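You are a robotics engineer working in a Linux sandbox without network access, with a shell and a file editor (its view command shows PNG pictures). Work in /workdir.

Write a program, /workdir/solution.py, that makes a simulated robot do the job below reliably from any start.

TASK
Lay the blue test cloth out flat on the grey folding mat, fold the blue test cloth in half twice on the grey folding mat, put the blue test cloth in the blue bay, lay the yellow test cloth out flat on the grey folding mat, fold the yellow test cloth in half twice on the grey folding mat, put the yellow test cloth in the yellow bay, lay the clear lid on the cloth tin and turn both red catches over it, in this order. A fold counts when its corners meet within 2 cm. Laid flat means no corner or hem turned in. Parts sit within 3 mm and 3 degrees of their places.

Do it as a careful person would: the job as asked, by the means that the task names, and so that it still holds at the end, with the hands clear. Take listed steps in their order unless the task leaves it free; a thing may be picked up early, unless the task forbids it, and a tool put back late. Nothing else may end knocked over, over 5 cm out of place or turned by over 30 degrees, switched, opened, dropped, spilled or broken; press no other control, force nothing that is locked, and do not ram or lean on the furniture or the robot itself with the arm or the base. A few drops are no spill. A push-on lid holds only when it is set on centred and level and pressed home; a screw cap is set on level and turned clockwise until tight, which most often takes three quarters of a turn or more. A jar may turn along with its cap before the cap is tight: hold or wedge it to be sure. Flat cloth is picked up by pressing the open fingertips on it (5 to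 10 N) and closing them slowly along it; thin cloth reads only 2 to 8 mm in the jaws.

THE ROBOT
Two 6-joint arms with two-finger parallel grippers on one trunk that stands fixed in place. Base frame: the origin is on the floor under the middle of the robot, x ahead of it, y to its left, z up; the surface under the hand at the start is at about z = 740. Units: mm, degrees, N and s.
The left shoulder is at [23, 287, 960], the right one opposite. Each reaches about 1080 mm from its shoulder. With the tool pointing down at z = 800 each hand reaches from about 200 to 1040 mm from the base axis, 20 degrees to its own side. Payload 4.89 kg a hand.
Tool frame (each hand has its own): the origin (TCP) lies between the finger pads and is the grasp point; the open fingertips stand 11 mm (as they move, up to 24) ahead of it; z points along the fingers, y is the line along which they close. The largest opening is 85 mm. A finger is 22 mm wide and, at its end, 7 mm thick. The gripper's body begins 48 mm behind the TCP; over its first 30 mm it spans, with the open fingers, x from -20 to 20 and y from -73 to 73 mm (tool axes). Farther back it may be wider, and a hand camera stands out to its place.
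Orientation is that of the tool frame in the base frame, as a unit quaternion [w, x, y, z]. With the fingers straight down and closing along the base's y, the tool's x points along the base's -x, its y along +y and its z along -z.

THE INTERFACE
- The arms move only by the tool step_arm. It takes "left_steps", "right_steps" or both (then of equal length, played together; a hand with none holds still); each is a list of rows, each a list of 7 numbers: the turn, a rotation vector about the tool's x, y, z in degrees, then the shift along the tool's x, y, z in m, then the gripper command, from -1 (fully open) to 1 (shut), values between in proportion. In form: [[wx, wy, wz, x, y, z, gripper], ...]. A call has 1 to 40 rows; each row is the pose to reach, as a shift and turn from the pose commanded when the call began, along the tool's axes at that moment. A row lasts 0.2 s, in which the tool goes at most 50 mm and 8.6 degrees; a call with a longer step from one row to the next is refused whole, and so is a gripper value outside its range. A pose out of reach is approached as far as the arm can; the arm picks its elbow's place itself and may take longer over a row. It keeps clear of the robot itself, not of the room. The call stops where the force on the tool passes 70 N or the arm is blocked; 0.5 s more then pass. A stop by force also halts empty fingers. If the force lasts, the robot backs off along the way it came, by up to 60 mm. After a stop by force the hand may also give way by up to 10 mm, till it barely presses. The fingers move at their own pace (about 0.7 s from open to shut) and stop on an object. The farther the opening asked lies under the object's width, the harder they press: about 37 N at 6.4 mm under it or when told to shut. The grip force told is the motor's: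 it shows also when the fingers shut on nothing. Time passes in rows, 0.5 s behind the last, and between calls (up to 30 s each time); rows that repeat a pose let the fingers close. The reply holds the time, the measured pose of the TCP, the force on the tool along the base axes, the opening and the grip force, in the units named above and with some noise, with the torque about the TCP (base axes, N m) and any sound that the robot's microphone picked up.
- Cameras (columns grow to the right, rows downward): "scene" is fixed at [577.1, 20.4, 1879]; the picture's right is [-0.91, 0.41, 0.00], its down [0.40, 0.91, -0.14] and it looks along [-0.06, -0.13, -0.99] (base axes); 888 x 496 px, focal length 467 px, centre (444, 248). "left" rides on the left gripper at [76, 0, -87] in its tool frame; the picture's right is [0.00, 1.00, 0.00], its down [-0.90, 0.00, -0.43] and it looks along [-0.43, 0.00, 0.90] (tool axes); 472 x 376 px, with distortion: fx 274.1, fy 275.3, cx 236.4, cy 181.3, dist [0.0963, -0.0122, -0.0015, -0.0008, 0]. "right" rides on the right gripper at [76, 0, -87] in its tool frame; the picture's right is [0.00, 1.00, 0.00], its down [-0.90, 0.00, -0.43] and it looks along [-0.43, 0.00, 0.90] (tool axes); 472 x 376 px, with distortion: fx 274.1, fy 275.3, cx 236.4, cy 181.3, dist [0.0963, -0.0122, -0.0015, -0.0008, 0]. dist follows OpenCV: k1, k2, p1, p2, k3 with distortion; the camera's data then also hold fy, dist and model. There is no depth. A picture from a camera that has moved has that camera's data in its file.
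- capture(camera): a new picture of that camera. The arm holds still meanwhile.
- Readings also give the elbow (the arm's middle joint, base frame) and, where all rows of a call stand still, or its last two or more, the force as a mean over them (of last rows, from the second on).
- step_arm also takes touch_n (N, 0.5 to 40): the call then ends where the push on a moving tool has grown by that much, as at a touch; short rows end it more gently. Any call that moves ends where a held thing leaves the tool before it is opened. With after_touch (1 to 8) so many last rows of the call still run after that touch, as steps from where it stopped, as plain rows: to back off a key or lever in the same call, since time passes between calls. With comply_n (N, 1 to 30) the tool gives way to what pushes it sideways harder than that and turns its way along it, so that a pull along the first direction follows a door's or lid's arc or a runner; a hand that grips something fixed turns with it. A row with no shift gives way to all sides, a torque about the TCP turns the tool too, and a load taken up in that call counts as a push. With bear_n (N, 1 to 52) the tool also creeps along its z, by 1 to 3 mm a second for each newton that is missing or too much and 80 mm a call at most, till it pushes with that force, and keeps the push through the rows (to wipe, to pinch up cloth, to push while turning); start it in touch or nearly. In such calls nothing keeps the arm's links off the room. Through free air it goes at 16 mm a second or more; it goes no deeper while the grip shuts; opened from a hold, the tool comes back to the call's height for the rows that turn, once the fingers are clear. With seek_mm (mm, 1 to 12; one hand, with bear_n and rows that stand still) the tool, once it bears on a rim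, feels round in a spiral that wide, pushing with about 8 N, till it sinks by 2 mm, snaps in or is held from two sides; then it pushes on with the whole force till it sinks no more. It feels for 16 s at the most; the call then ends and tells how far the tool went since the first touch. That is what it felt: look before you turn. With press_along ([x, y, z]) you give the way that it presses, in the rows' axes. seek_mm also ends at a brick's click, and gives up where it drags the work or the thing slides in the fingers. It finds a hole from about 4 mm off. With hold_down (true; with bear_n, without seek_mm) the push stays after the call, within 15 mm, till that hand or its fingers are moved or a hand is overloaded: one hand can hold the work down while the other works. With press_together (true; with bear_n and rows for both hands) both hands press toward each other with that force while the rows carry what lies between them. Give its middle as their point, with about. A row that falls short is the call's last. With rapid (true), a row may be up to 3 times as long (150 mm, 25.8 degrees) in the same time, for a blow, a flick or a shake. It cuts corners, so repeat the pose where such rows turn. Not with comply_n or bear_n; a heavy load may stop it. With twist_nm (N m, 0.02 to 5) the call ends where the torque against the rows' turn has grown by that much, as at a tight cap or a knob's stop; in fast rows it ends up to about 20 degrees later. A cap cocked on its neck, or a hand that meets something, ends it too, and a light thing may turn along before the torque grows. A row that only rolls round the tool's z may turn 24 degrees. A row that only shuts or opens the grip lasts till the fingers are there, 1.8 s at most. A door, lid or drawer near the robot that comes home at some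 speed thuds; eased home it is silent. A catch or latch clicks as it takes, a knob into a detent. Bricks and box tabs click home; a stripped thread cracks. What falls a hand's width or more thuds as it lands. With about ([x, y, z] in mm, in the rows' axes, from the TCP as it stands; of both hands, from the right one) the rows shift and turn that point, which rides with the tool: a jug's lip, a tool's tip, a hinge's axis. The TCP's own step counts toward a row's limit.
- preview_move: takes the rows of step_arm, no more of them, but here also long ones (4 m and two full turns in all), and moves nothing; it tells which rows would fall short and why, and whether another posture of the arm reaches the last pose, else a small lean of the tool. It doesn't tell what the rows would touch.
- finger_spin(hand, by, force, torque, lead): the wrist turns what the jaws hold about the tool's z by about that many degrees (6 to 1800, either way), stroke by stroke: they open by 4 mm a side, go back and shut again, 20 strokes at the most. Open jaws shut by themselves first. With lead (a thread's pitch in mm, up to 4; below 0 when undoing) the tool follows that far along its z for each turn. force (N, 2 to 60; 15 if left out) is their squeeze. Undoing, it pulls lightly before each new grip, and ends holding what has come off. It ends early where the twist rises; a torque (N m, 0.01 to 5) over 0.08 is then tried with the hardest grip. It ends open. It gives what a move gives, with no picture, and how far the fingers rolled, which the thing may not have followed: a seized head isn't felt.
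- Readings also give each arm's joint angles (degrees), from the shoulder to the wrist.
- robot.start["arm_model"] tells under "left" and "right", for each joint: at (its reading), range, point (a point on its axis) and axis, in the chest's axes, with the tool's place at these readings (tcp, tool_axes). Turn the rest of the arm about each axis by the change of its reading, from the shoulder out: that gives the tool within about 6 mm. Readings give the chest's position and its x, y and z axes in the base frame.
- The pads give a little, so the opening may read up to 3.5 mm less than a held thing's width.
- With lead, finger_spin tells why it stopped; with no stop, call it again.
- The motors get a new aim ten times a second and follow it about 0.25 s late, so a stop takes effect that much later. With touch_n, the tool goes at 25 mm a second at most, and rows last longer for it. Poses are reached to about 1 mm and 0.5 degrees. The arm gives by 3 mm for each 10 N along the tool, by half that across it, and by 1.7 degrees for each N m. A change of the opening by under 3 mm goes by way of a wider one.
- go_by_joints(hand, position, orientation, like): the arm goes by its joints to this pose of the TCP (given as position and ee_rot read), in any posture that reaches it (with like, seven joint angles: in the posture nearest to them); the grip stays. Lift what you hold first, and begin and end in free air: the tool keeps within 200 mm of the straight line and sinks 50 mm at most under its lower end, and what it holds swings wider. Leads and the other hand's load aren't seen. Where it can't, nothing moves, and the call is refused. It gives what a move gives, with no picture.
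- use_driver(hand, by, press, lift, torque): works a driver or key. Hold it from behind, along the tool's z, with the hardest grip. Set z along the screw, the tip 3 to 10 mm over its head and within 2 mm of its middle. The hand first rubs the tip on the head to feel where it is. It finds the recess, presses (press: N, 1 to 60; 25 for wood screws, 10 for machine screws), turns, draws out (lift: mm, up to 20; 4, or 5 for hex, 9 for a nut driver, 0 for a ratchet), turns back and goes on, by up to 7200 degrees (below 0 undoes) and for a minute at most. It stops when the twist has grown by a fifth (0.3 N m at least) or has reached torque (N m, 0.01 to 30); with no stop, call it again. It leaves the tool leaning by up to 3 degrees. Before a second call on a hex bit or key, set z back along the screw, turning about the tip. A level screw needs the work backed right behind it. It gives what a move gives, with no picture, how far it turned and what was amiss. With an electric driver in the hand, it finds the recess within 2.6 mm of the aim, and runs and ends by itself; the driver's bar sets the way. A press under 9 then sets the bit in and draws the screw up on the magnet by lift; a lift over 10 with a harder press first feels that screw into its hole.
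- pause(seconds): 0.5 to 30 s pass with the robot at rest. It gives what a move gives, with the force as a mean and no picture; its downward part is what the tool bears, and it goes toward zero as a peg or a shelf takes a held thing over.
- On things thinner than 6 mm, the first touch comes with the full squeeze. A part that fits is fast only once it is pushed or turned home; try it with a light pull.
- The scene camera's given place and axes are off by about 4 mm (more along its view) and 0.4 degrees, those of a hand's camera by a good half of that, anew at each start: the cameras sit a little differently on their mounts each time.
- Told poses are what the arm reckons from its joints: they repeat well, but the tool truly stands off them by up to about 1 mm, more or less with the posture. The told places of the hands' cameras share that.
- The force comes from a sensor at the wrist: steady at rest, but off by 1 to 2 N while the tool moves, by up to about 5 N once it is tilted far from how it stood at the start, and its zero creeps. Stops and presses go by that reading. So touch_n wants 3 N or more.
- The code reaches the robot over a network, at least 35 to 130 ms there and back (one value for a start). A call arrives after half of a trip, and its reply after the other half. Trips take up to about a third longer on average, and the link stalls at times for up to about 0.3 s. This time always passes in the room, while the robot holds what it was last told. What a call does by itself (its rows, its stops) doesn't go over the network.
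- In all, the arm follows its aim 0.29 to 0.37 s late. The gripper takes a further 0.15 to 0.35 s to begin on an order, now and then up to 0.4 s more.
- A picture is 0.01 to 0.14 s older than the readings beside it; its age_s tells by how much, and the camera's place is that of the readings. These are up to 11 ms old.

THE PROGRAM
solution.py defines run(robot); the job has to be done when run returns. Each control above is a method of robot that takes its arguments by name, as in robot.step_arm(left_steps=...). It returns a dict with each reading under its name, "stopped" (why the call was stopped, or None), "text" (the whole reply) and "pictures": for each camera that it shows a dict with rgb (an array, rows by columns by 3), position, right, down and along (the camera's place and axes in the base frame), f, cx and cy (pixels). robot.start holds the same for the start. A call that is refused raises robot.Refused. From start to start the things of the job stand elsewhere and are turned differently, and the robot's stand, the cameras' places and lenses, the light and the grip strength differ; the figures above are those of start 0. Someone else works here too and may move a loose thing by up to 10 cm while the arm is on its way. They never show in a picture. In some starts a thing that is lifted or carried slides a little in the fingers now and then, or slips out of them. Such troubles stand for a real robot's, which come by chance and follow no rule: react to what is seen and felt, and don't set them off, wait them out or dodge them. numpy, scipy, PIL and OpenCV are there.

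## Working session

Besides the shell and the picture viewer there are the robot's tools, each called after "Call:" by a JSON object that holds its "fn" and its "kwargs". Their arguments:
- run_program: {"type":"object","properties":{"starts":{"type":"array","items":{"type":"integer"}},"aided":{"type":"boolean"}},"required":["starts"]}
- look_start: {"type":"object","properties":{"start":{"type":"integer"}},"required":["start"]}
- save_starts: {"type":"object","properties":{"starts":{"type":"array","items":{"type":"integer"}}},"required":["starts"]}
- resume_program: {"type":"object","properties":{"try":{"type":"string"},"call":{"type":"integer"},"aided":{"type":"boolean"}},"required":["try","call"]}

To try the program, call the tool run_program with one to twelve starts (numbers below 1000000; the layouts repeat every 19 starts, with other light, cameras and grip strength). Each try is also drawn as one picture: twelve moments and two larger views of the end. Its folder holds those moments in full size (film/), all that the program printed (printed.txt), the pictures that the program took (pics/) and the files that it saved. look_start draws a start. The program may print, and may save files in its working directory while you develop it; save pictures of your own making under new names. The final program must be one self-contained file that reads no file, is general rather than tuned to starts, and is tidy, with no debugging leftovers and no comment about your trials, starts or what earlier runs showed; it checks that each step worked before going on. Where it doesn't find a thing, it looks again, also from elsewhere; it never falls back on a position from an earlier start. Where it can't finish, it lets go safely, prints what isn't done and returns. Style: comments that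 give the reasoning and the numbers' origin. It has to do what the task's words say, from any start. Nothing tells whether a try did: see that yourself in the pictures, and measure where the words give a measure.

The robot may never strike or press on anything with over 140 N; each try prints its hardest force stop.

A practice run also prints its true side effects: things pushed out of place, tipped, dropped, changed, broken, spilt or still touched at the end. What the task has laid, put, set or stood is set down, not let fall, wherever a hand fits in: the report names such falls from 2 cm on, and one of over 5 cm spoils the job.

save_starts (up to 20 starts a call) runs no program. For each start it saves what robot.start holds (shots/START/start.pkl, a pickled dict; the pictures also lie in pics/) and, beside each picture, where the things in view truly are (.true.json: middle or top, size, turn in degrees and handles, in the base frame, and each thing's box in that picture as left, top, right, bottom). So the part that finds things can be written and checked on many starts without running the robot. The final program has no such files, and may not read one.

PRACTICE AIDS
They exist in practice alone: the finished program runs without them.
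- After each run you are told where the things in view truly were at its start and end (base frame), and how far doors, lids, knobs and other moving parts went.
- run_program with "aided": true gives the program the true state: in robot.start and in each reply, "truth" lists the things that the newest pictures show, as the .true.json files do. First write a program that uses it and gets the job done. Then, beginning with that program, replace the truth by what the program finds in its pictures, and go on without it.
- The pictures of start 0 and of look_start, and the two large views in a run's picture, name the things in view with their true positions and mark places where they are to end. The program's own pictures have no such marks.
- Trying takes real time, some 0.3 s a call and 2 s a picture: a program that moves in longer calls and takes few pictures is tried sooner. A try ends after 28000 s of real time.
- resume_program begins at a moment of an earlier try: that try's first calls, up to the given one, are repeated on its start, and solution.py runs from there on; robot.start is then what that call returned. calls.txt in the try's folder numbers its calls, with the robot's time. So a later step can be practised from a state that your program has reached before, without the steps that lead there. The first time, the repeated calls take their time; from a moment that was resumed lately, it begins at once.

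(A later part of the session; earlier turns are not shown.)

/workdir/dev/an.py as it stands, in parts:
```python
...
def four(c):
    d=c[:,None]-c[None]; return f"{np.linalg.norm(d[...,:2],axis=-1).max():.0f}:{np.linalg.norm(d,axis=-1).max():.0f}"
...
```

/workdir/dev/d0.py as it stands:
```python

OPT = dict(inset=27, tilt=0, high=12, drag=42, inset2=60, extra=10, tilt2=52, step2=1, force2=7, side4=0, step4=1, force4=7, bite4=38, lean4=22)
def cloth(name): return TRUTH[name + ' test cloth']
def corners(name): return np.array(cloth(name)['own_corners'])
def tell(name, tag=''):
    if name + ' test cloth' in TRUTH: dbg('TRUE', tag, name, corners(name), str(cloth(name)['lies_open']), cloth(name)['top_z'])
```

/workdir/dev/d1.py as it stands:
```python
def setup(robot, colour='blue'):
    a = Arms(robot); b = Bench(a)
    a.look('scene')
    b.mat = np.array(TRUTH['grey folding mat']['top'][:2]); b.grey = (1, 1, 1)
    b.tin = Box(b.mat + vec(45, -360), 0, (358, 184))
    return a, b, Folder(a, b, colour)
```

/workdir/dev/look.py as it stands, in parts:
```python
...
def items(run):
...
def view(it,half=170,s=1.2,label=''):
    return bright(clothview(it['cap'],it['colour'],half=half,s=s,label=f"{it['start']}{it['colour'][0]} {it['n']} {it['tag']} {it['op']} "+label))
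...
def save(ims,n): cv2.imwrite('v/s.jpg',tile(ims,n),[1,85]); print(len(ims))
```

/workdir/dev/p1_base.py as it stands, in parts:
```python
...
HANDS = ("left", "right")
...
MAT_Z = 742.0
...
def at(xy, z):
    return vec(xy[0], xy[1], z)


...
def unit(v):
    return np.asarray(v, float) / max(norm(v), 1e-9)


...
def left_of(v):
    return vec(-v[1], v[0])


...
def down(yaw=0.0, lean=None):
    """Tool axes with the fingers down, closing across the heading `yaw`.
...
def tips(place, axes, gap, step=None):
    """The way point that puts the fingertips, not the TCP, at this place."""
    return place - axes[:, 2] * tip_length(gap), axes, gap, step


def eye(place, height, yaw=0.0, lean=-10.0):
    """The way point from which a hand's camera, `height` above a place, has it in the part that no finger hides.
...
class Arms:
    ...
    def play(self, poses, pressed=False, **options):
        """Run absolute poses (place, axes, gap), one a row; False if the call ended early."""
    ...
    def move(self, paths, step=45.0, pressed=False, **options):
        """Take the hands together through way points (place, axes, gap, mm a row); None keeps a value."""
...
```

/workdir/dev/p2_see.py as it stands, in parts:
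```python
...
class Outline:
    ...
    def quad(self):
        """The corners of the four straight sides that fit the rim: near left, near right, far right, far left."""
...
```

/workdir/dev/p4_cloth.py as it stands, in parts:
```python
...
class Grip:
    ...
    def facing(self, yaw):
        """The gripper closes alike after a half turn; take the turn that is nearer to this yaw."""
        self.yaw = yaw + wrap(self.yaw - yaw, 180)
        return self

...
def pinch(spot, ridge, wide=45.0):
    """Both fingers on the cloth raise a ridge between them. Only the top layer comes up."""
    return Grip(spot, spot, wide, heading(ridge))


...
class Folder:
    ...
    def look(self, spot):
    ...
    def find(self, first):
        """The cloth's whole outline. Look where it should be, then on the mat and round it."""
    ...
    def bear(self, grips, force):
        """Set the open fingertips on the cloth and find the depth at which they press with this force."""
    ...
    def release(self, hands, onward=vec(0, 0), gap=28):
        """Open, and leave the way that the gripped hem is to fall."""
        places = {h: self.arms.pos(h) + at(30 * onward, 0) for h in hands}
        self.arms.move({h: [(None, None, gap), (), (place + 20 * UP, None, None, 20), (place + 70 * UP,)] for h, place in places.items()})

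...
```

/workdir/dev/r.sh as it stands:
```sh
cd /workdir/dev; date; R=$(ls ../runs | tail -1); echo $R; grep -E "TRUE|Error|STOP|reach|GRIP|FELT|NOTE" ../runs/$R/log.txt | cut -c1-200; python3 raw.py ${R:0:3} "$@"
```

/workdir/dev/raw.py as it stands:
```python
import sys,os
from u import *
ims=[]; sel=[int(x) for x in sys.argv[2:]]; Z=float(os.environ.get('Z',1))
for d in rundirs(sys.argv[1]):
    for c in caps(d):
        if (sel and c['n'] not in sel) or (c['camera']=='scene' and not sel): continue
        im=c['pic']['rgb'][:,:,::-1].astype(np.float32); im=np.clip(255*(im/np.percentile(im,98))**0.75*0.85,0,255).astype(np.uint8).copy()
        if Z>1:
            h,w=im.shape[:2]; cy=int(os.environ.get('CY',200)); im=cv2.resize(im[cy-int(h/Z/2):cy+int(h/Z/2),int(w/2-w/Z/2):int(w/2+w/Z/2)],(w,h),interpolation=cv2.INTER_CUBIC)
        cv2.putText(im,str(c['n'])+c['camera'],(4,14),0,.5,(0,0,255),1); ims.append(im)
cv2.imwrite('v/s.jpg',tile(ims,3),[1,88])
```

View /workdir/dev/v/s.jpg

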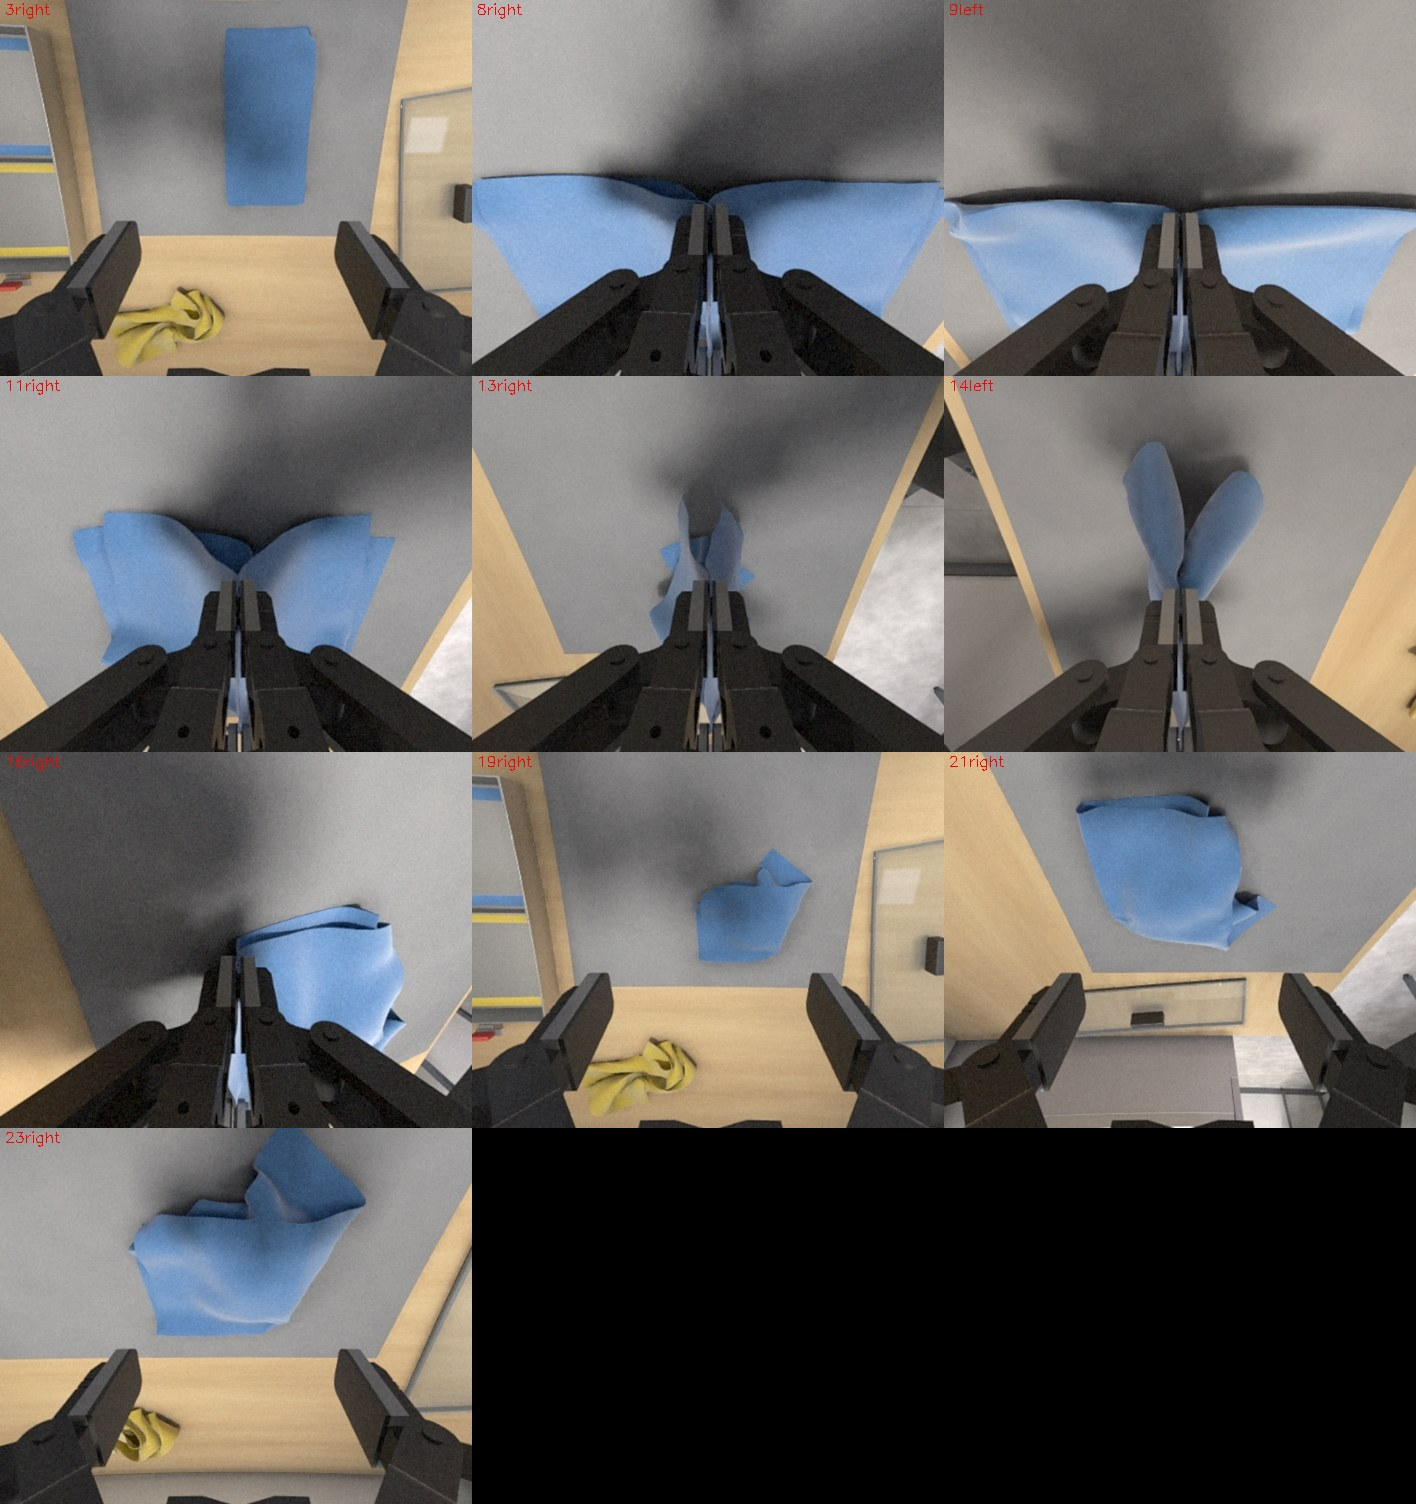

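```bash
cd /workdir/dev; cut -c1-230 ../runs/044_start11/log.txt | grep -v capture; grep -E "TRUE|GRIP" ../runs/04[23]_start11/log.txt | cut -c1-200; cat g2.py g3.py; python3 raw.py 044
```

```text
[2 2s t=101.7] step_arm 3  l:[475.1, 258.3, 1020.2] F[0.3, 0.4, -0.1] T[-0.06, 0.02] g24.1/0.1 r:[606.6, -79.9, 1102.9] F[0.6, -0.5, -0.1] T[0.04, 0.09] g85.1/0.0
TRUE fold1 blue [[444.0, -95.0, 743.0], [447.0, -98.0, 743.0], [719.0, -97.0, 746.0], [718.0, -96.0, 743.0]] 0.53 758.0
[4 5s t=105.8] step_arm 16  r:[579.7, -95.0, 789.6] F[0.6, 0.2, -0.3] T[-0.03, 0.09] g45.1/0.0
[5 10s t=107.5] step_arm 5  r:[579.7, -96.1, 766.2] F[-0.9, -2.4, 7.0] T[0.18, 0.15] g45.5/1.5
FELT 7.3
[7 20s t=109.1] step_arm 4  r:[579.4, -85.5, 766.2] F[-0.2, -2.3, 6.0] T[-0.02, 0.05] g45.5/1.1
TRUE drag blue [[444.0, -95.0, 743.0], [450.0, -98.0, 743.0], [718.0, -97.0, 747.0], [718.0, -96.0, 743.0]] 0.52 759.0
[9 25s t=110.5] step_arm 3  r:[578.9, -89.5, 766.3] F[1.6, -0.8, 1.6] T[0.1, 0.1] g45.1/0.8
TRUE lean blue [[444.0, -95.0, 743.0], [450.0, -98.0, 743.0], [718.0, -97.0, 747.0], [718.0, -96.0, 743.0]] 0.52 759.0
[11 31s t=112.0] step_arm 2  r:[579.4, -89.5, 767.2] F[1.7, -0.7, 3.1] T[0.1, 0.18] g35.5/0.9
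TRUE g36 blue [[444.0, -95.0, 743.0], [452.0, -99.0, 743.0], [714.0, -98.0, 746.0], [717.0, -96.0, 743.0]] 0.52 758.0
[13 37s t=113.6] step_arm 2  r:[579.3, -89.7, 768.2] F[1.2, 0.0, 3.4] T[-0.04, 0.05] g25.9/1.4
TRUE g27 blue [[445.0, -96.0, 743.0], [457.0, -102.0, 743.0], [710.0, -100.0, 746.0], [714.0, -98.0, 743.0]] 0.51 758.0
[15 42s t=115.2] step_arm 2  r:[579.5, -89.7, 768.6] F[1.3, -0.3, 4.1] T[0.01, 0.09] g16.6/1.7
TRUE g18 blue [[450.0, -100.0, 743.0], [462.0, -106.0, 743.0], [705.0, -104.0, 746.0], [710.0, -101.0, 743.0]] 0.49 759.0
[17 47s t=116.8] step_arm 2  r:[579.8, -89.7, 768.7] F[1.9, -0.3, 2.9] T[-0.01, 0.01] g7.8/0.5
TRUE g9 blue [[455.0, -104.0, 743.0], [468.0, -110.0, 743.0], [701.0, -106.0, 745.0], [706.0, -104.0, 743.0]] 0.49 760.0
[19 51s t=118.4] step_arm 2  r:[580.1, -90.0, 768.9] F[0.9, -0.8, 2.9] T[0.07, 0.05] g1.9/21.9
TRUE g0 blue [[457.0, -106.0, 743.0], [469.0, -111.0, 743.0], [697.0, -107.0, 744.0], [706.0, -104.0, 743.0]] 0.49 761.0
[21 56s t=120.0] step_arm 4  r:[579.0, -89.7, 803.1] F[0.7, -0.2, -0.5] T[0.04, 0.1] g1.9/22.9
TRUE up blue [[457.0, -106.0, 743.0], [477.0, -112.0, 743.0], [684.0, -112.0, 743.0], [706.0, -104.0, 743.0]] 0.48 794.0
../runs/042_start11/log.txt:TRUE fold1 blue [[444.0, -95.0, 743.0], [447.0, -98.0, 743.0], [719.0, -97.0, 746.0], [718.0, -96.0, 743.0]] 0.53 758.0
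../runs/042_start11/log.txt:TRUE g42 blue [[444.0, -95.0, 743.0], [445.0, -98.0, 743.0], [719.0, -97.0, 746.0], [718.0, -96.0, 743.0]] 0.53 758.0
../runs/042_start11/log.txt:TRUE g34 blue [[446.0, -95.0, 742.0], [448.0, -98.0, 743.0], [719.0, -97.0, 746.0], [718.0, -96.0, 743.0]] 0.52 758.0
../runs/042_start11/log.txt:TRUE g26 blue [[454.0, -95.0, 742.0], [458.0, -98.0, 744.0], [719.0, -97.0, 746.0], [718.0, -96.0, 743.0]] 0.51 757.0
../runs/042_start11/log.txt:TRUE g18 blue [[465.0, -95.0, 742.0], [466.0, -97.0, 746.0], [718.0, -97.0, 746.0], [718.0, -96.0, 743.0]] 0.5 760.0
../runs/042_start11/log.txt:TRUE g12 blue [[471.0, -95.0, 742.0], [471.0, -97.0, 746.0], [718.0, -97.0, 746.0], [718.0, -96.0, 743.0]] 0.5 760.0
../runs/042_start11/log.txt:TRUE g7 blue [[476.0, -95.0, 742.0], [476.0, -97.0, 746.0], [718.0, -97.0, 746.0], [718.0, -96.0, 743.0]] 0.49 761.0
../runs/042_start11/log.txt:TRUE g0 blue [[480.0, -95.0, 743.0], [480.0, -98.0, 746.0], [718.0, -97.0, 746.0], [718.0, -96.0, 743.0]] 0.48 761.0
../runs/042_start11/log.txt:TRUE up blue [[480.0, -95.0, 767.0], [480.0, -98.0, 770.0], [718.0, -97.0, 746.0], [718.0, -96.0, 743.0]] 0.48 785.0
../runs/043_start11/log.txt:TRUE fold1 blue [[444.0, -95.0, 743.0], [447.0, -98.0, 743.0], [719.0, -97.0, 746.0], [718.0, -96.0, 743.0]] 0.53 758.0
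../runs/043_start11/log.txt:TRUE f8 blue [[444.0, -95.0, 743.0], [461.0, -106.0, 743.0], [710.0, -102.0, 743.0], [718.0, -96.0, 744.0]] 0.51 759.0
../runs/043_start11/log.txt:TRUE f18 blue [[444.0, -95.0, 743.0], [461.0, -107.0, 743.0], [708.0, -104.0, 743.0], [718.0, -95.0, 744.0]] 0.51 759.0
../runs/043_start11/log.txt:TRUE f30 blue [[444.0, -95.0, 743.0], [471.0, -113.0, 743.0], [702.0, -108.0, 743.0], [719.0, -95.0, 744.0]] 0.52 760.0
../runs/043_start11/log.txt:TRUE f10 blue [[445.0, -96.0, 743.0], [493.0, -119.0, 743.0], [699.0, -112.0, 743.0], [719.0, -95.0, 744.0]] 0.51 761.0
../runs/043_start11/log.txt:TRUE f10 blue [[449.0, -99.0, 743.0], [486.0, -119.0, 743.0], [697.0, -114.0, 743.0], [719.0, -95.0, 744.0]] 0.51 759.0
import re,sys
from u import *
R=[]
for d in rundirs(sys.argv[1]):
    log=open(d+'/log.txt').read().split('\n')
    col=[l for l in log if l.startswith('TRUE')][0].split()[2][0]
    for i,l in enumerate(log):
        if l.startswith('KW'):
            kw=' '.join(x.split('=')[1] for x in l.split()[1:])
            prev=[x for x in log[:i] if x.startswith('TRUE')][-1].split()[-2]
            out=f"{kw:18s} {col} {d.split('start')[-1]} s{re.findall(r'sense (\S+)',log[i+1])[0]:2s}"
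            for l2 in log[i+3:i+7]:
                if l2.startswith('short'): out+=' SHORT'; break
                if not l2.startswith('[') or 'capture' in l2: break
                v=re.findall(r'([lr]):\[\S+ \S+ (\S+)\] F\[\S+ \S+ (\S+)\] g(\S+)/',l2)
                out+=' | '+' '.join((f'{float(f):.0f}N' if float(z)<771 else '')+f'g{g}' for h,z,f,g in v)+(' STOP' if 'passed its' in l2 else '')
            nxt=[x for x in log[i+1:] if x.startswith(('WIDTH','TRUE'))]
            w=nxt[0].split()[1] if nxt and nxt[0][0]=='W' else 'FAIL'
            t=[x for x in nxt if x[0]=='T']
            R.append(out+f' w{w} {prev}->{t[0].split()[-2] if t else ""}')
print('\n'.join(sorted(R)))
import re,sys
from u import *
R=[];A=[]
for d in rundirs(sys.argv[1]):
    log=open(d+'/log.txt').read().split('\n'); C={c['n']:c for c in caps(d)}
    name=[l for l in log if l.startswith('TRUE')][0].split()[2]
    for i,l in enumerate(log):
        if l.startswith('AREA') and float(log[i-1].split()[-2])>.93:
            oc=np.array(eval(re.findall(r'\[\[.*\]\]',log[i-1])[0]))
            A.append((name[0],d.split('start')[-1],log[i-1].split()[-2],round(float(l.split()[1])/float(log[i-1].split()[-2])),np.linalg.norm(oc-np.roll(oc,1,0),axis=1).round().astype(int).tolist()))
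        if l.startswith('KW'):
            kw=' '.join(x.split('=')[1] for x in l.split()[1:]); s=int(re.findall(r'sense (\S+)',log[i+1])[0])
            g={}
            for l2 in log[i+2:i+10]:
                for h,p,gg in re.findall(r'([lr]):(\[\S+ \S+ \S+\]) F\[\S+ \S+ \S+\] g(\S+)/',l2): g[h]=(np.array(eval(p)),float(gg))
                if l2.startswith('short'): break
                if 'capture' in l2:
                    c=C[int(l2.split()[0][1:])]; t=c['truth'].get(name+' test cloth')
                    if not t: break
                    oc=np.array(t['own_corners']); e=g['l'][0]-g['r'][0]; e/=np.linalg.norm(e); n=np.array([e[1],-e[0],0])*s
                    out=kw+' '+name[0]
                    for h in 'lr':
                        p,gg=g[h]; q=oc[np.argmin(np.linalg.norm(oc-p,axis=1))]-p
                        if gg>1: out+=f" ({q@n:.0f},{q@e*(1 if h=='l' else -1):.0f},{q[2]+25:.0f})"
                    R.append(out); break
print('; '.join(sorted(r for r in R if r[0]!='S' and '(' in r))); print(*sorted(A),sep='\n')
```

View /workdir/dev/v/s.jpg

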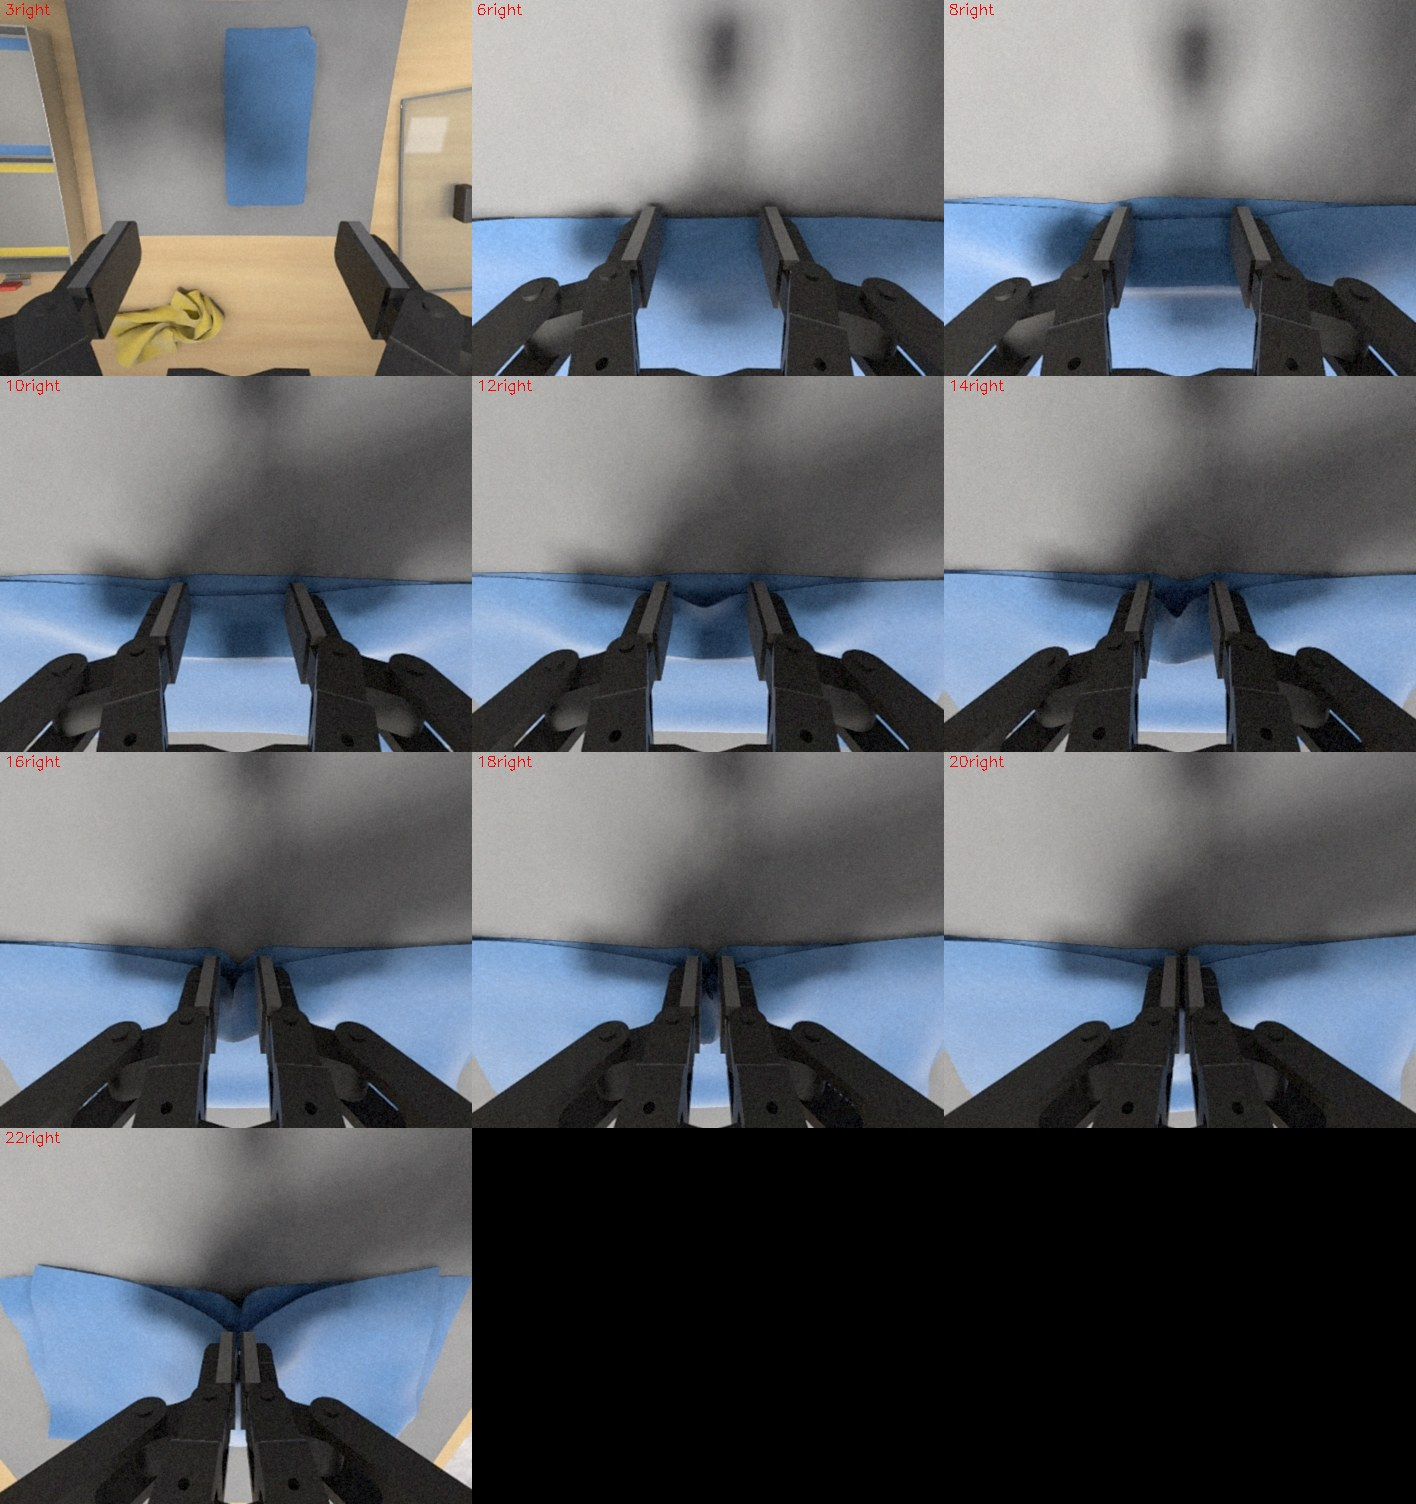

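```bash
cd /workdir/dev; python3 an.py 041 inset2 step2 force2 side4 | grep F1 | cut -c1-170; grep -v capture ../runs/042_start11/log.txt | grep step_arm | cut -c1-140; cat > t19.py <<'EOF'
from look import *
from an import four
ims=[]
for it in items('041'):
    if it['tag']=='fold2' and int(four(it['c']).split(':')[0])<60: ims.append(view(it,110,0.65,four(it['c'])))
save(ims,4)
EOF
python3 t19.py
```

```text
     z[3, 1, 1, 3] F1 4:4/3:3 b0 fold2 128:128 bay 177:177 inset2=65 step2=1.5 force2=11 side4=1
     z[4, 1, 1, 1] F1 5:5/5:6 #b85 fold2 269:269 b0 fold2 23:34 bay 40:43 inset2=45 step2=0.3 force2=7 side4=0
     z[1, 1, 4, 11] F1 9:10/5:10 b88 fold2 273:273 b0 fold2 35:36 bay 201:203 inset2=45 step2=0.3 force2=11 side4=1
     z[3, 3, 7, 1] F1 6:6/3:3 (stop)b94 fold2 275:275 b94 fold2 272:272 b0 fold2 33:34 bay 39:39 inset2=45 step2=0.3 force2=11 side4=0
     z[12, 1, 1, 1] F1 13:13/12:12 b0 fold2 21:34 bay 121:124 inset2=65 step2=1.5 force2=7 side4=1
     z[1, 1, 1, 3] F1 10:10/4:4 b96 fold2 282:282 b79 fold2 274:274 b90 fold2 265:265 bay 304:304 inset2=45 step2=0.3 force2=7 side4=0
     z[1, 1, 1, 8] F1 7:8/9:9 b0 fold2 13:13 bay 39:39 inset2=45 step2=1.5 force2=7 side4=0
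     z[1, 1, 1, 9] F1 9:16/21:21 b0 fold2 47:48 bay 41:41 inset2=65 step2=1.5 force2=11 side4=0
     z[3, 1, 11, 11] F1 11:11/5:8 b0 fold2 53:53 bay 51:51 inset2=45 step2=0.3 force2=11 side4=0
     z[1, 1, 1, 1] F1 10:11/4:4 b88 fold2 269:269 b0 fold2 26:31 bay 150:151 inset2=45 step2=1.5 force2=7 side4=1
     z[1, 1, 1, 17] F1 4:4/1:3 b35 fold2 274:274 b0 fold2 131:132 bay 112:119 inset2=65 step2=0.3 force2=7 side4=0
     z[1, 1, 11, 1] F1 1:2/4:4 b96 fold2 274:274 b100 fold2 278:278 b0 fold2 34:34 bay 207:207 inset2=45 step2=0.3 force2=7 side4=1
     z[7, 1, 3, 1] F1 5:10/2:5 b0 fold2 135:135 bay 161:161 inset2=65 step2=1.5 force2=11 side4=1
     z[1, 1, 1, 1] F1 5:5/13:14 b0 fold2 20:27 bay 33:34 inset2=65 step2=1.5 force2=11 side4=0
     z[5, 1, 5, 7] F1 1:1/4:18 b0 fold2 24:28 bay 42:42 inset2=45 step2=1.5 force2=7 side4=0
     z[4, 12, 1, 3] F1 8:14/13:13 b0 fold2 25:27 bay 26:26 inset2=65 step2=0.3 force2=7 side4=0
     z[1, 6, 1, 10] F1 4:7/6:14 (stop)b92 fold2 263:263 b0 fold2 41:43 bay 127:127 inset2=45 step2=1.5 force2=11 side4=1
     z[1, 1, 1, 1] F1 4:4/3:3 b94 fold2 271:271 b81 fold2 260:260 #b88 fold2 261:261 bay 239:239 inset2=45 step2=1.5 force2=7 side4=1
     z[7, 1, 14, 2] F1 252:252/232:232 
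     z[7, 1, 14, 2] F1 8:8/9:9 b0 fold2 22:23 bay 163:163 inset2=45 step2=1.5 force2=11 side4=1
     z[1, 1, 9, 10] F1 1:1/12:15 b0 fold2 130:130 bay 137:138 inset2=65 step2=0.3 force2=11 side4=0
     z[7, 3, 1, 1] F1 6:6/4:4 b44 fold2 280:280 b0 fold2 147:148 bay 147:147 inset2=65 step2=0.3 force2=11 side4=0
     z[1, 1, 5, 1] F1 4:4/5:7 b0 fold2 118:119 bay 216:216 inset2=65 step2=0.3 force2=11 side4=0
     z[7, 1, 7, 1] F1 6:7/17:17 b79 fold2 273:275 b88 fold2 280:281 #b98 fold2 286:286 #bay 224:224 inset2=65 step2=1.5 force2=7 side4=0
     z[1, 10, 1, 1] F1 1:2/3:4 b90 fold2 257:257 b0 fold2 38:41 bay 37:39 inset2=45 step2=1.5 force2=7 side4=0
[2 2s t=101.7] step_arm 3  l:[475.1, 258.2, 1020.1] F[-0.1, 0.7, 0.1] T[-0.1, -0.03] g24.1/0.0 r:[606.5, -80.1, 1103.0] F[0.6, 0.1, -0.2] T[
[4 7s t=105.8] step_arm 16  r:[453.8, -85.7, 788.9] F[0.5, -0.1, -0.1] T[0.0, 0.08] g50.3/0.0
[5 12s t=107.5] step_arm 5  r:[454.3, -86.3, 764.2] F[0.6, -1.5, 2.9] T[0.16, 0.09] g50.3/0.6
[7 19s t=108.7] step_arm 2  r:[457.1, -86.2, 765.0] F[-3.8, -0.5, 6.5] T[-0.12, 0.02] g43.3/2.0
[9 25s t=109.9] step_arm 2  r:[461.5, -86.0, 766.1] F[-3.3, -0.2, 6.2] T[-0.06, 0.05] g34.4/1.1
[11 31s t=111.1] step_arm 2  r:[464.8, -86.0, 767.0] F[-3.2, -0.6, 8.9] T[-0.17, 0.07] g25.2/1.7
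[13 40s t=112.9] step_arm 2  r:[469.5, -85.9, 767.4] F[-1.7, -1.5, 7.1] T[-0.01, -0.02] g13.7/0.1
[15 51s t=114.7] step_arm 2  r:[472.8, -86.1, 767.3] F[-0.4, 0.1, 7.8] T[0.02, 0.08] g11.1/0.4
[17 63s t=116.5] step_arm 2  r:[474.5, -86.0, 767.4] F[-1.7, -0.8, 4.2] T[0.04, 0.03] g4.8/2.1
[19 77s t=118.3] step_arm 2  r:[478.1, -86.7, 767.7] F[-1.1, -0.2, 2.1] T[0.05, -0.04] g3.7/33.3
[21 86s t=119.9] step_arm 4  r:[478.3, -86.6, 791.6] F[0.8, -0.2, -0.2] T[0.03, 0.09] g3.7/34.4
15
```

View /workdir/dev/v/s.jpg

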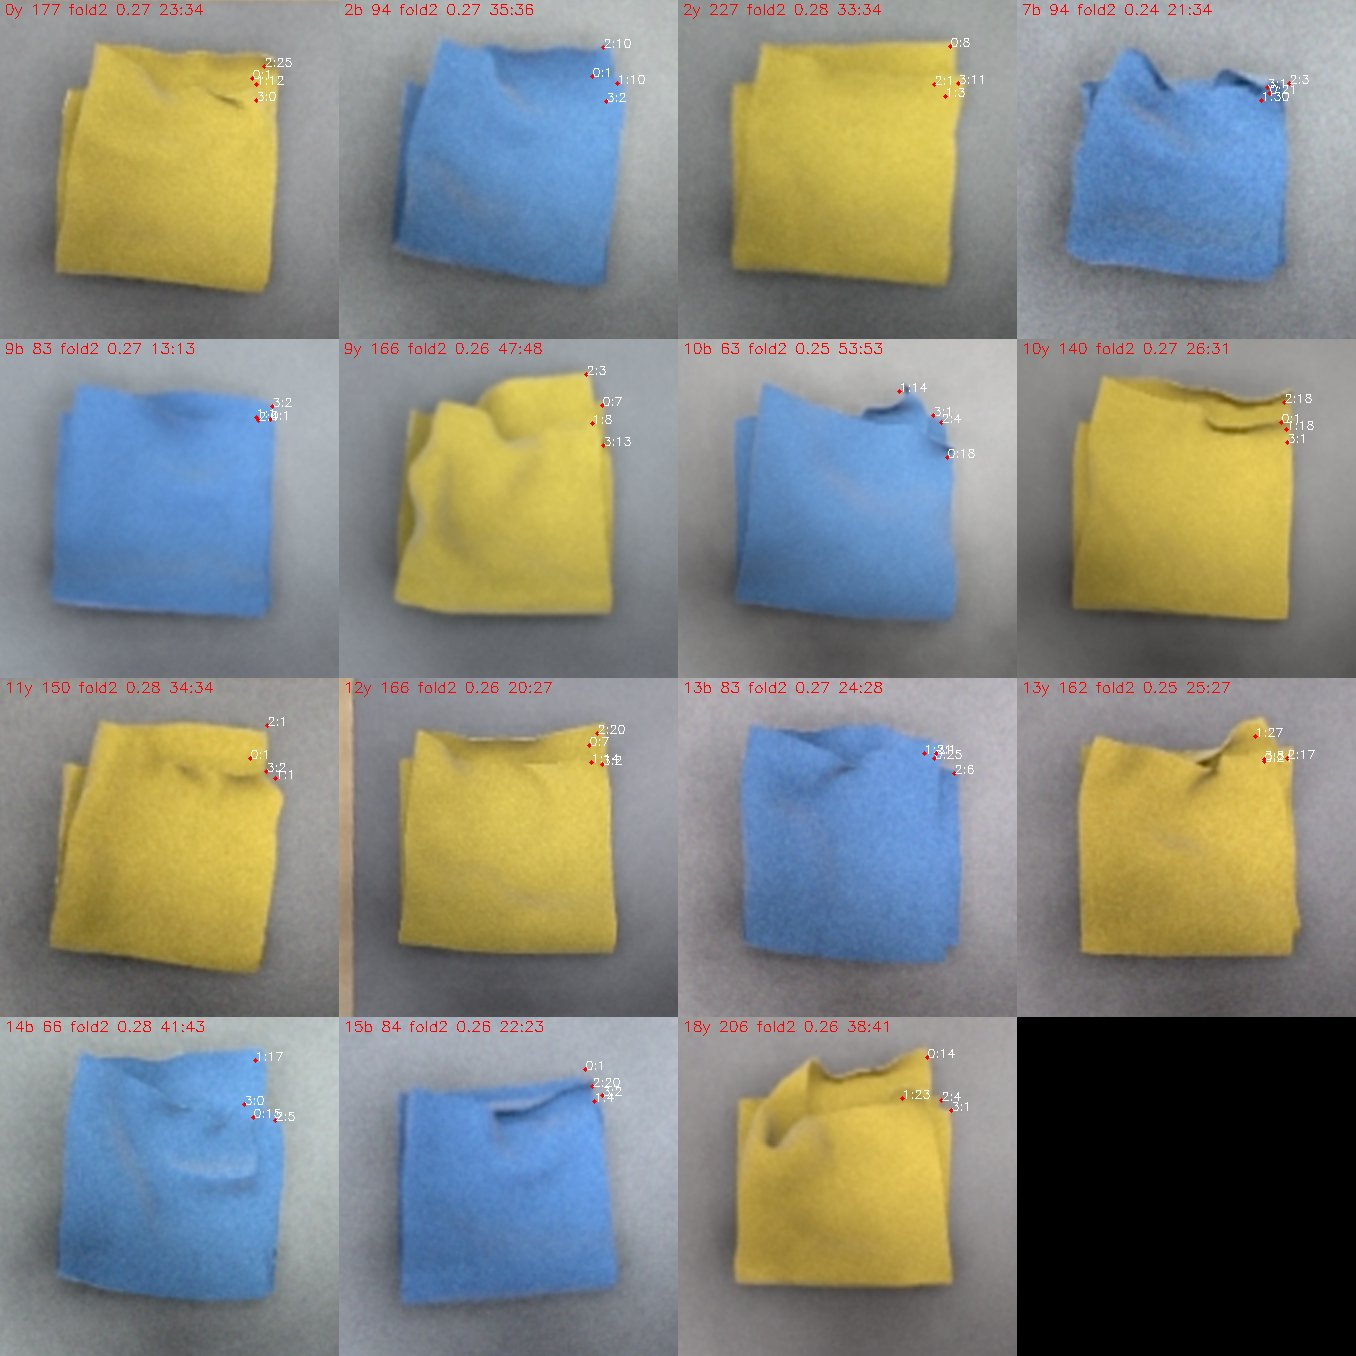

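```bash
cd /workdir/dev; cat > g1.py <<'EOF'
def run(robot):
    a, b, f = setup(robot)
    o = f.find(f.middle); q = o.quad(); tell('blue', 'fold1')
    M, N = (q[0] + q[3]) / 2, (q[1] + q[2]) / 2
    across = unit(M - N); along = -left_of(across)
    r = pinch(N, across).facing(90); r.lean = -across * 4
    l = pinch(M - 6 * across, across).facing(-90); l.lean = -across * 10
    grips = {'left': l, 'right': r}
    f.bear({'right': r}, 5)
    def shifted(d, lean, extra=0):
        r.start = r.end = N + d * across; r.lean = across * lean
        return r.pose(45, -r.press - extra, 5)
    a.move({'right': [shifted(16, -4), shifted(16, 0), shifted(16, 15, 1.5), ()]}, pressed=True); a.look('right'); tell('blue', 'drag')
    r.press += 1.5
    f.bear({'left': l}, 8)
    for gap in (36, 27, 18, 9, 0):
        a.play({h: [g.pose(gap, -g.press * min(1, 0.3 + gap / 12))[:3]] * 2 for h, g in grips.items()}, pressed=True)
        if gap in (27, 9): a.look('right'); tell('blue', f'g{gap}')
    a.look('left')
    def pose(h, d, z, tilt=0, step=None):
        g = grips[h]
        return tips(at(g.end + d * along, MAT_Z + z), down(g.yaw, g.lean - along * tilt), 0, step)
    a.move({h: [pose(h, 0, 70, 0, 20), ()] for h in HANDS}, pressed=True); a.look('right'); tell('blue', 'z70')
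    a.move({h: [pose(h, 0, 140, 0, 20), ()] for h in HANDS}); a.look('right'); a.look('left'); tell('blue', 'z140')
    a.move({h: [pose(h, 102, 32, 20, 25), pose(h, 152 - 10, 16, 25, 18), ()] for h in HANDS}); a.look('right'); tell('blue', 'laid')
    f.release(HANDS, along, 24)
    o = f.find(f.middle); tell('blue', 'fold2')
    a.view('right', eye(at(o.centre, MAT_Z), 220, 90, 25)); a.view('right', eye(at(o.centre, MAT_Z), 220, 0, 15))
EOF
./mk.sh p1_base.py p2_see.py p3_bench.py p4_cloth.py d0.py d1.py g1.py
```

```text
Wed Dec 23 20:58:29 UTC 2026
```

Call:
{"fn": "resume_program", "kwargs": {"try": "041_start11", "call": 47, "aided": true}}

```text
start 11: the program ran to its end; ended at 148 s after 31 calls; force stops 0; side effects: none; picture: runs/046_start11/film.png
truly, at the start (base frame, mm): blue test cloth middle [909.0, 57.0, 754.0], its own corners [[813.0, 61.0, 741.0], [783.0, 14.0, 741.0], [958.0, -65.0, 764.0], [996.0, 132.0, 745.0]], 40% lying open; grey folding mat top [595.0, -82.0, 742.0], turned -90.0 degrees; blue bay top [550.0, -442.0, 744.0], turned -90.0 degrees; yellow test cloth middle [959.0, -198.0, 755.0], its own corners [[952.0, -151.0, 741.0], [881.0, -191.0, 759.0], [962.0, -324.0, 741.0], [1038.0, -199.0, 741.0]], 27% lying open; yellow bay top [730.0, -442.0, 744.0], turned -90.0 degrees; clear tin lid middle [708.0, 286.0, 757.0], turned 98.0 degrees; cloth tin middle [640.0, -442.0, 765.0], turned -90.0 degrees; front turn catch middle [448.0, -438.0, 800.0], turned to -0.0 degrees (shut 0.0, open 90.0); back turn catch middle [832.0, -438.0, 800.0], turned to 0.0 degrees (shut 0.0, open 90.0)
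truly, at the end (base frame, mm): blue test cloth middle [659.0, -60.0, 756.0], its own corners [[610.0, -169.0, 743.0], [665.0, -158.0, 743.0], [642.0, -98.0, 743.0], [649.0, -103.0, 744.0]], 29% lying open; grey folding mat top [595.0, -82.0, 742.0], turned -90.0 degrees; blue bay top [550.0, -442.0, 744.0], turned -90.0 degrees; yellow test cloth middle [959.0, -198.0, 755.0], its own corners [[952.0, -151.0, 741.0], [881.0, -191.0, 759.0], [962.0, -324.0, 741.0], [1038.0, -199.0, 741.0]], 27% lying open; yellow bay top [730.0, -442.0, 744.0], turned -90.0 degrees; clear tin lid middle [708.0, 286.0, 757.0], turned 98.0 degrees; cloth tin middle [640.0, -442.0, 765.0], turned -90.0 degrees; back turn catch middle [832.0, -438.0, 800.0], turned to 0.0 degrees (shut 0.0, open 90.0)
truly, parts that move: front turn catch turns from 0 (shut) to 90 (open) degrees: -0 at the start, -0 to -0 on the way, -0 at the end; back turn catch turns from 0 (shut) to 90 (open) degrees: 0 at the start, 0 to 0 on the way, 0 at the end
```

```bash
cd /workdir/dev; ./r.sh; grep step_arm ../runs/$(ls ../runs | tail -1)/log.txt | sed 's/T\[[^]]*\]//g' | cut -c1-170
```

```text
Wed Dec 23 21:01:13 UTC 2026
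046_start11
TRUE fold1 blue [[444.0, -95.0, 743.0], [447.0, -98.0, 743.0], [719.0, -97.0, 746.0], [718.0, -96.0, 743.0]] 0.53 758.0
FELT 7.3
TRUE drag blue [[444.0, -95.0, 743.0], [451.0, -98.0, 743.0], [717.0, -97.0, 746.0], [718.0, -96.0, 743.0]] 0.52 759.0
FELT 1.9
TRUE g27 blue [[447.0, -97.0, 743.0], [456.0, -99.0, 743.0], [708.0, -100.0, 746.0], [713.0, -98.0, 743.0]] 0.5 760.0
TRUE g9 blue [[455.0, -104.0, 743.0], [467.0, -107.0, 743.0], [698.0, -105.0, 745.0], [704.0, -103.0, 743.0]] 0.47 765.0
TRUE z70 blue [[469.0, -120.0, 743.0], [494.0, -126.0, 754.0], [650.0, -119.0, 744.0], [658.0, -118.0, 743.0]] 0.38 831.0
TRUE z140 blue [[593.0, -151.0, 765.0], [495.0, -92.0, 805.0], [586.0, -114.0, 781.0], [575.0, -104.0, 765.0]] 0.18 902.0
TRUE laid blue [[610.0, -169.0, 743.0], [665.0, -151.0, 743.0], [642.0, -98.0, 743.0], [650.0, -103.0, 744.0]] 0.29 793.0
TRUE fold2 blue [[610.0, -169.0, 743.0], [665.0, -158.0, 743.0], [642.0, -98.0, 743.0], [649.0, -103.0, 744.0]] 0.29 791.0
[2 2s t=101.7] step_arm 3  l:[475.1, 258.3, 1020.2] F[-0.1, 0.7, 0.1]  g24.1/0.1 r:[606.6, -79.9, 1102.9] F[0.6, 0.1, -0.2]  g85.1/0.0
[4 5s t=105.8] step_arm 16  r:[580.0, -97.0, 789.9] F[0.6, -0.2, 0.0]  g45.1/0.0
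[5 9s t=107.5] step_arm 5  r:[579.4, -97.9, 766.4] F[0.2, -1.9, 7.3]  g45.5/1.0
[6 16s t=109.8] step_arm 8  r:[579.5, -89.6, 766.6] F[0.6, -1.2, 7.7]  g45.5/0.6
[8 25s t=113.6] step_arm 15  l:[577.8, 36.3, 791.3] F[0.9, 0.3, -0.2]  g44.8/0.1
[9 30s t=115.3] step_arm 5  l:[577.2, 37.3, 764.8] F[-0.6, 0.7, 1.7]  g45.1/0.7
[10 34s t=116.4] step_arm 2  l:[577.5, 37.3, 765.9] F[-0.6, 1.2, 4.7]  g35.5/2.1 r:[580.9, -89.7, 767.7] F[3.5, -1.4, 5.0]  g36.3/2.0
[11 39s t=117.9] step_arm 2  l:[578.2, 37.5, 766.5] F[0.4, 0.7, 5.8]  g26.3/2.1 r:[580.9, -89.5, 768.4] F[5.2, -1.2, 5.7]  g27.4/3.0
[13 68s t=123.9] step_arm 2  l:[577.1, 37.7, 767.0] F[0.4, 0.8, 5.3]  g16.3/0.1 r:[580.4, -90.1, 769.3] F[4.1, -1.1, 6.2]  g18.1/2.4
[14 77s t=125.4] step_arm 2  l:[577.2, 37.8, 767.0] F[-0.6, 1.1, 7.4]  g7.0/2.0 r:[580.3, -89.9, 769.4] F[2.3, -1.3, 7.6]  g8.9/2.9
[16 85s t=126.6] step_arm 2  l:[577.1, 37.9, 766.7] F[1.2, -0.1, 0.5]  g0.0/12.3 r:[580.6, -89.9, 769.5] F[2.7, -1.5, 5.0]  g2.2/16.9
[18 94s t=128.4] step_arm 5  l:[577.6, 37.8, 836.2] F[1.0, -0.1, -0.7]  g0.0/12.4 r:[578.9, -89.9, 835.3] F[0.9, -0.2, -0.7]  g2.2/17.0
[20 102s t=130.2] step_arm 5  l:[577.5, 37.9, 905.6] F[1.1, 0.3, -0.5]  g0.0/11.9 r:[579.2, -89.3, 905.9] F[1.4, -1.1, -0.6]  g2.2/16.5
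[23 120s t=133.3] step_arm 11  l:[728.9, 39.5, 779.9] F[1.4, 2.4, 0.6]  g0.0/11.3 r:[731.4, -86.5, 778.9] F[0.3, -1.1, 2.4]  g2.2/16.7
[25 128s t=135.8] step_arm 6  l:[759.5, 39.6, 850.1] F[1.7, 2.2, 0.2]  g24.1/0.1 r:[761.7, -86.4, 848.7] F[0.1, -1.5, 1.6]  g24.4/0.1
[26 130s t=139.7] step_arm 16  l:[475.9, 259.1, 1019.7] F[0.7, -0.2, -0.5]  g24.1/0.1 r:[605.7, -78.8, 1102.9] F[-0.6, -0.3, 0.5]  g84.7/0.1
[28 135s t=144.1] step_arm 17  r:[646.1, -154.3, 915.0] F[1.5, -1.9, -0.8]  g84.7/0.0
[30 139s t=148.2] step_arm 17  r:[610.6, -68.8, 897.9] F[0.5, 0.0, -1.4]  g84.7/0.1
```

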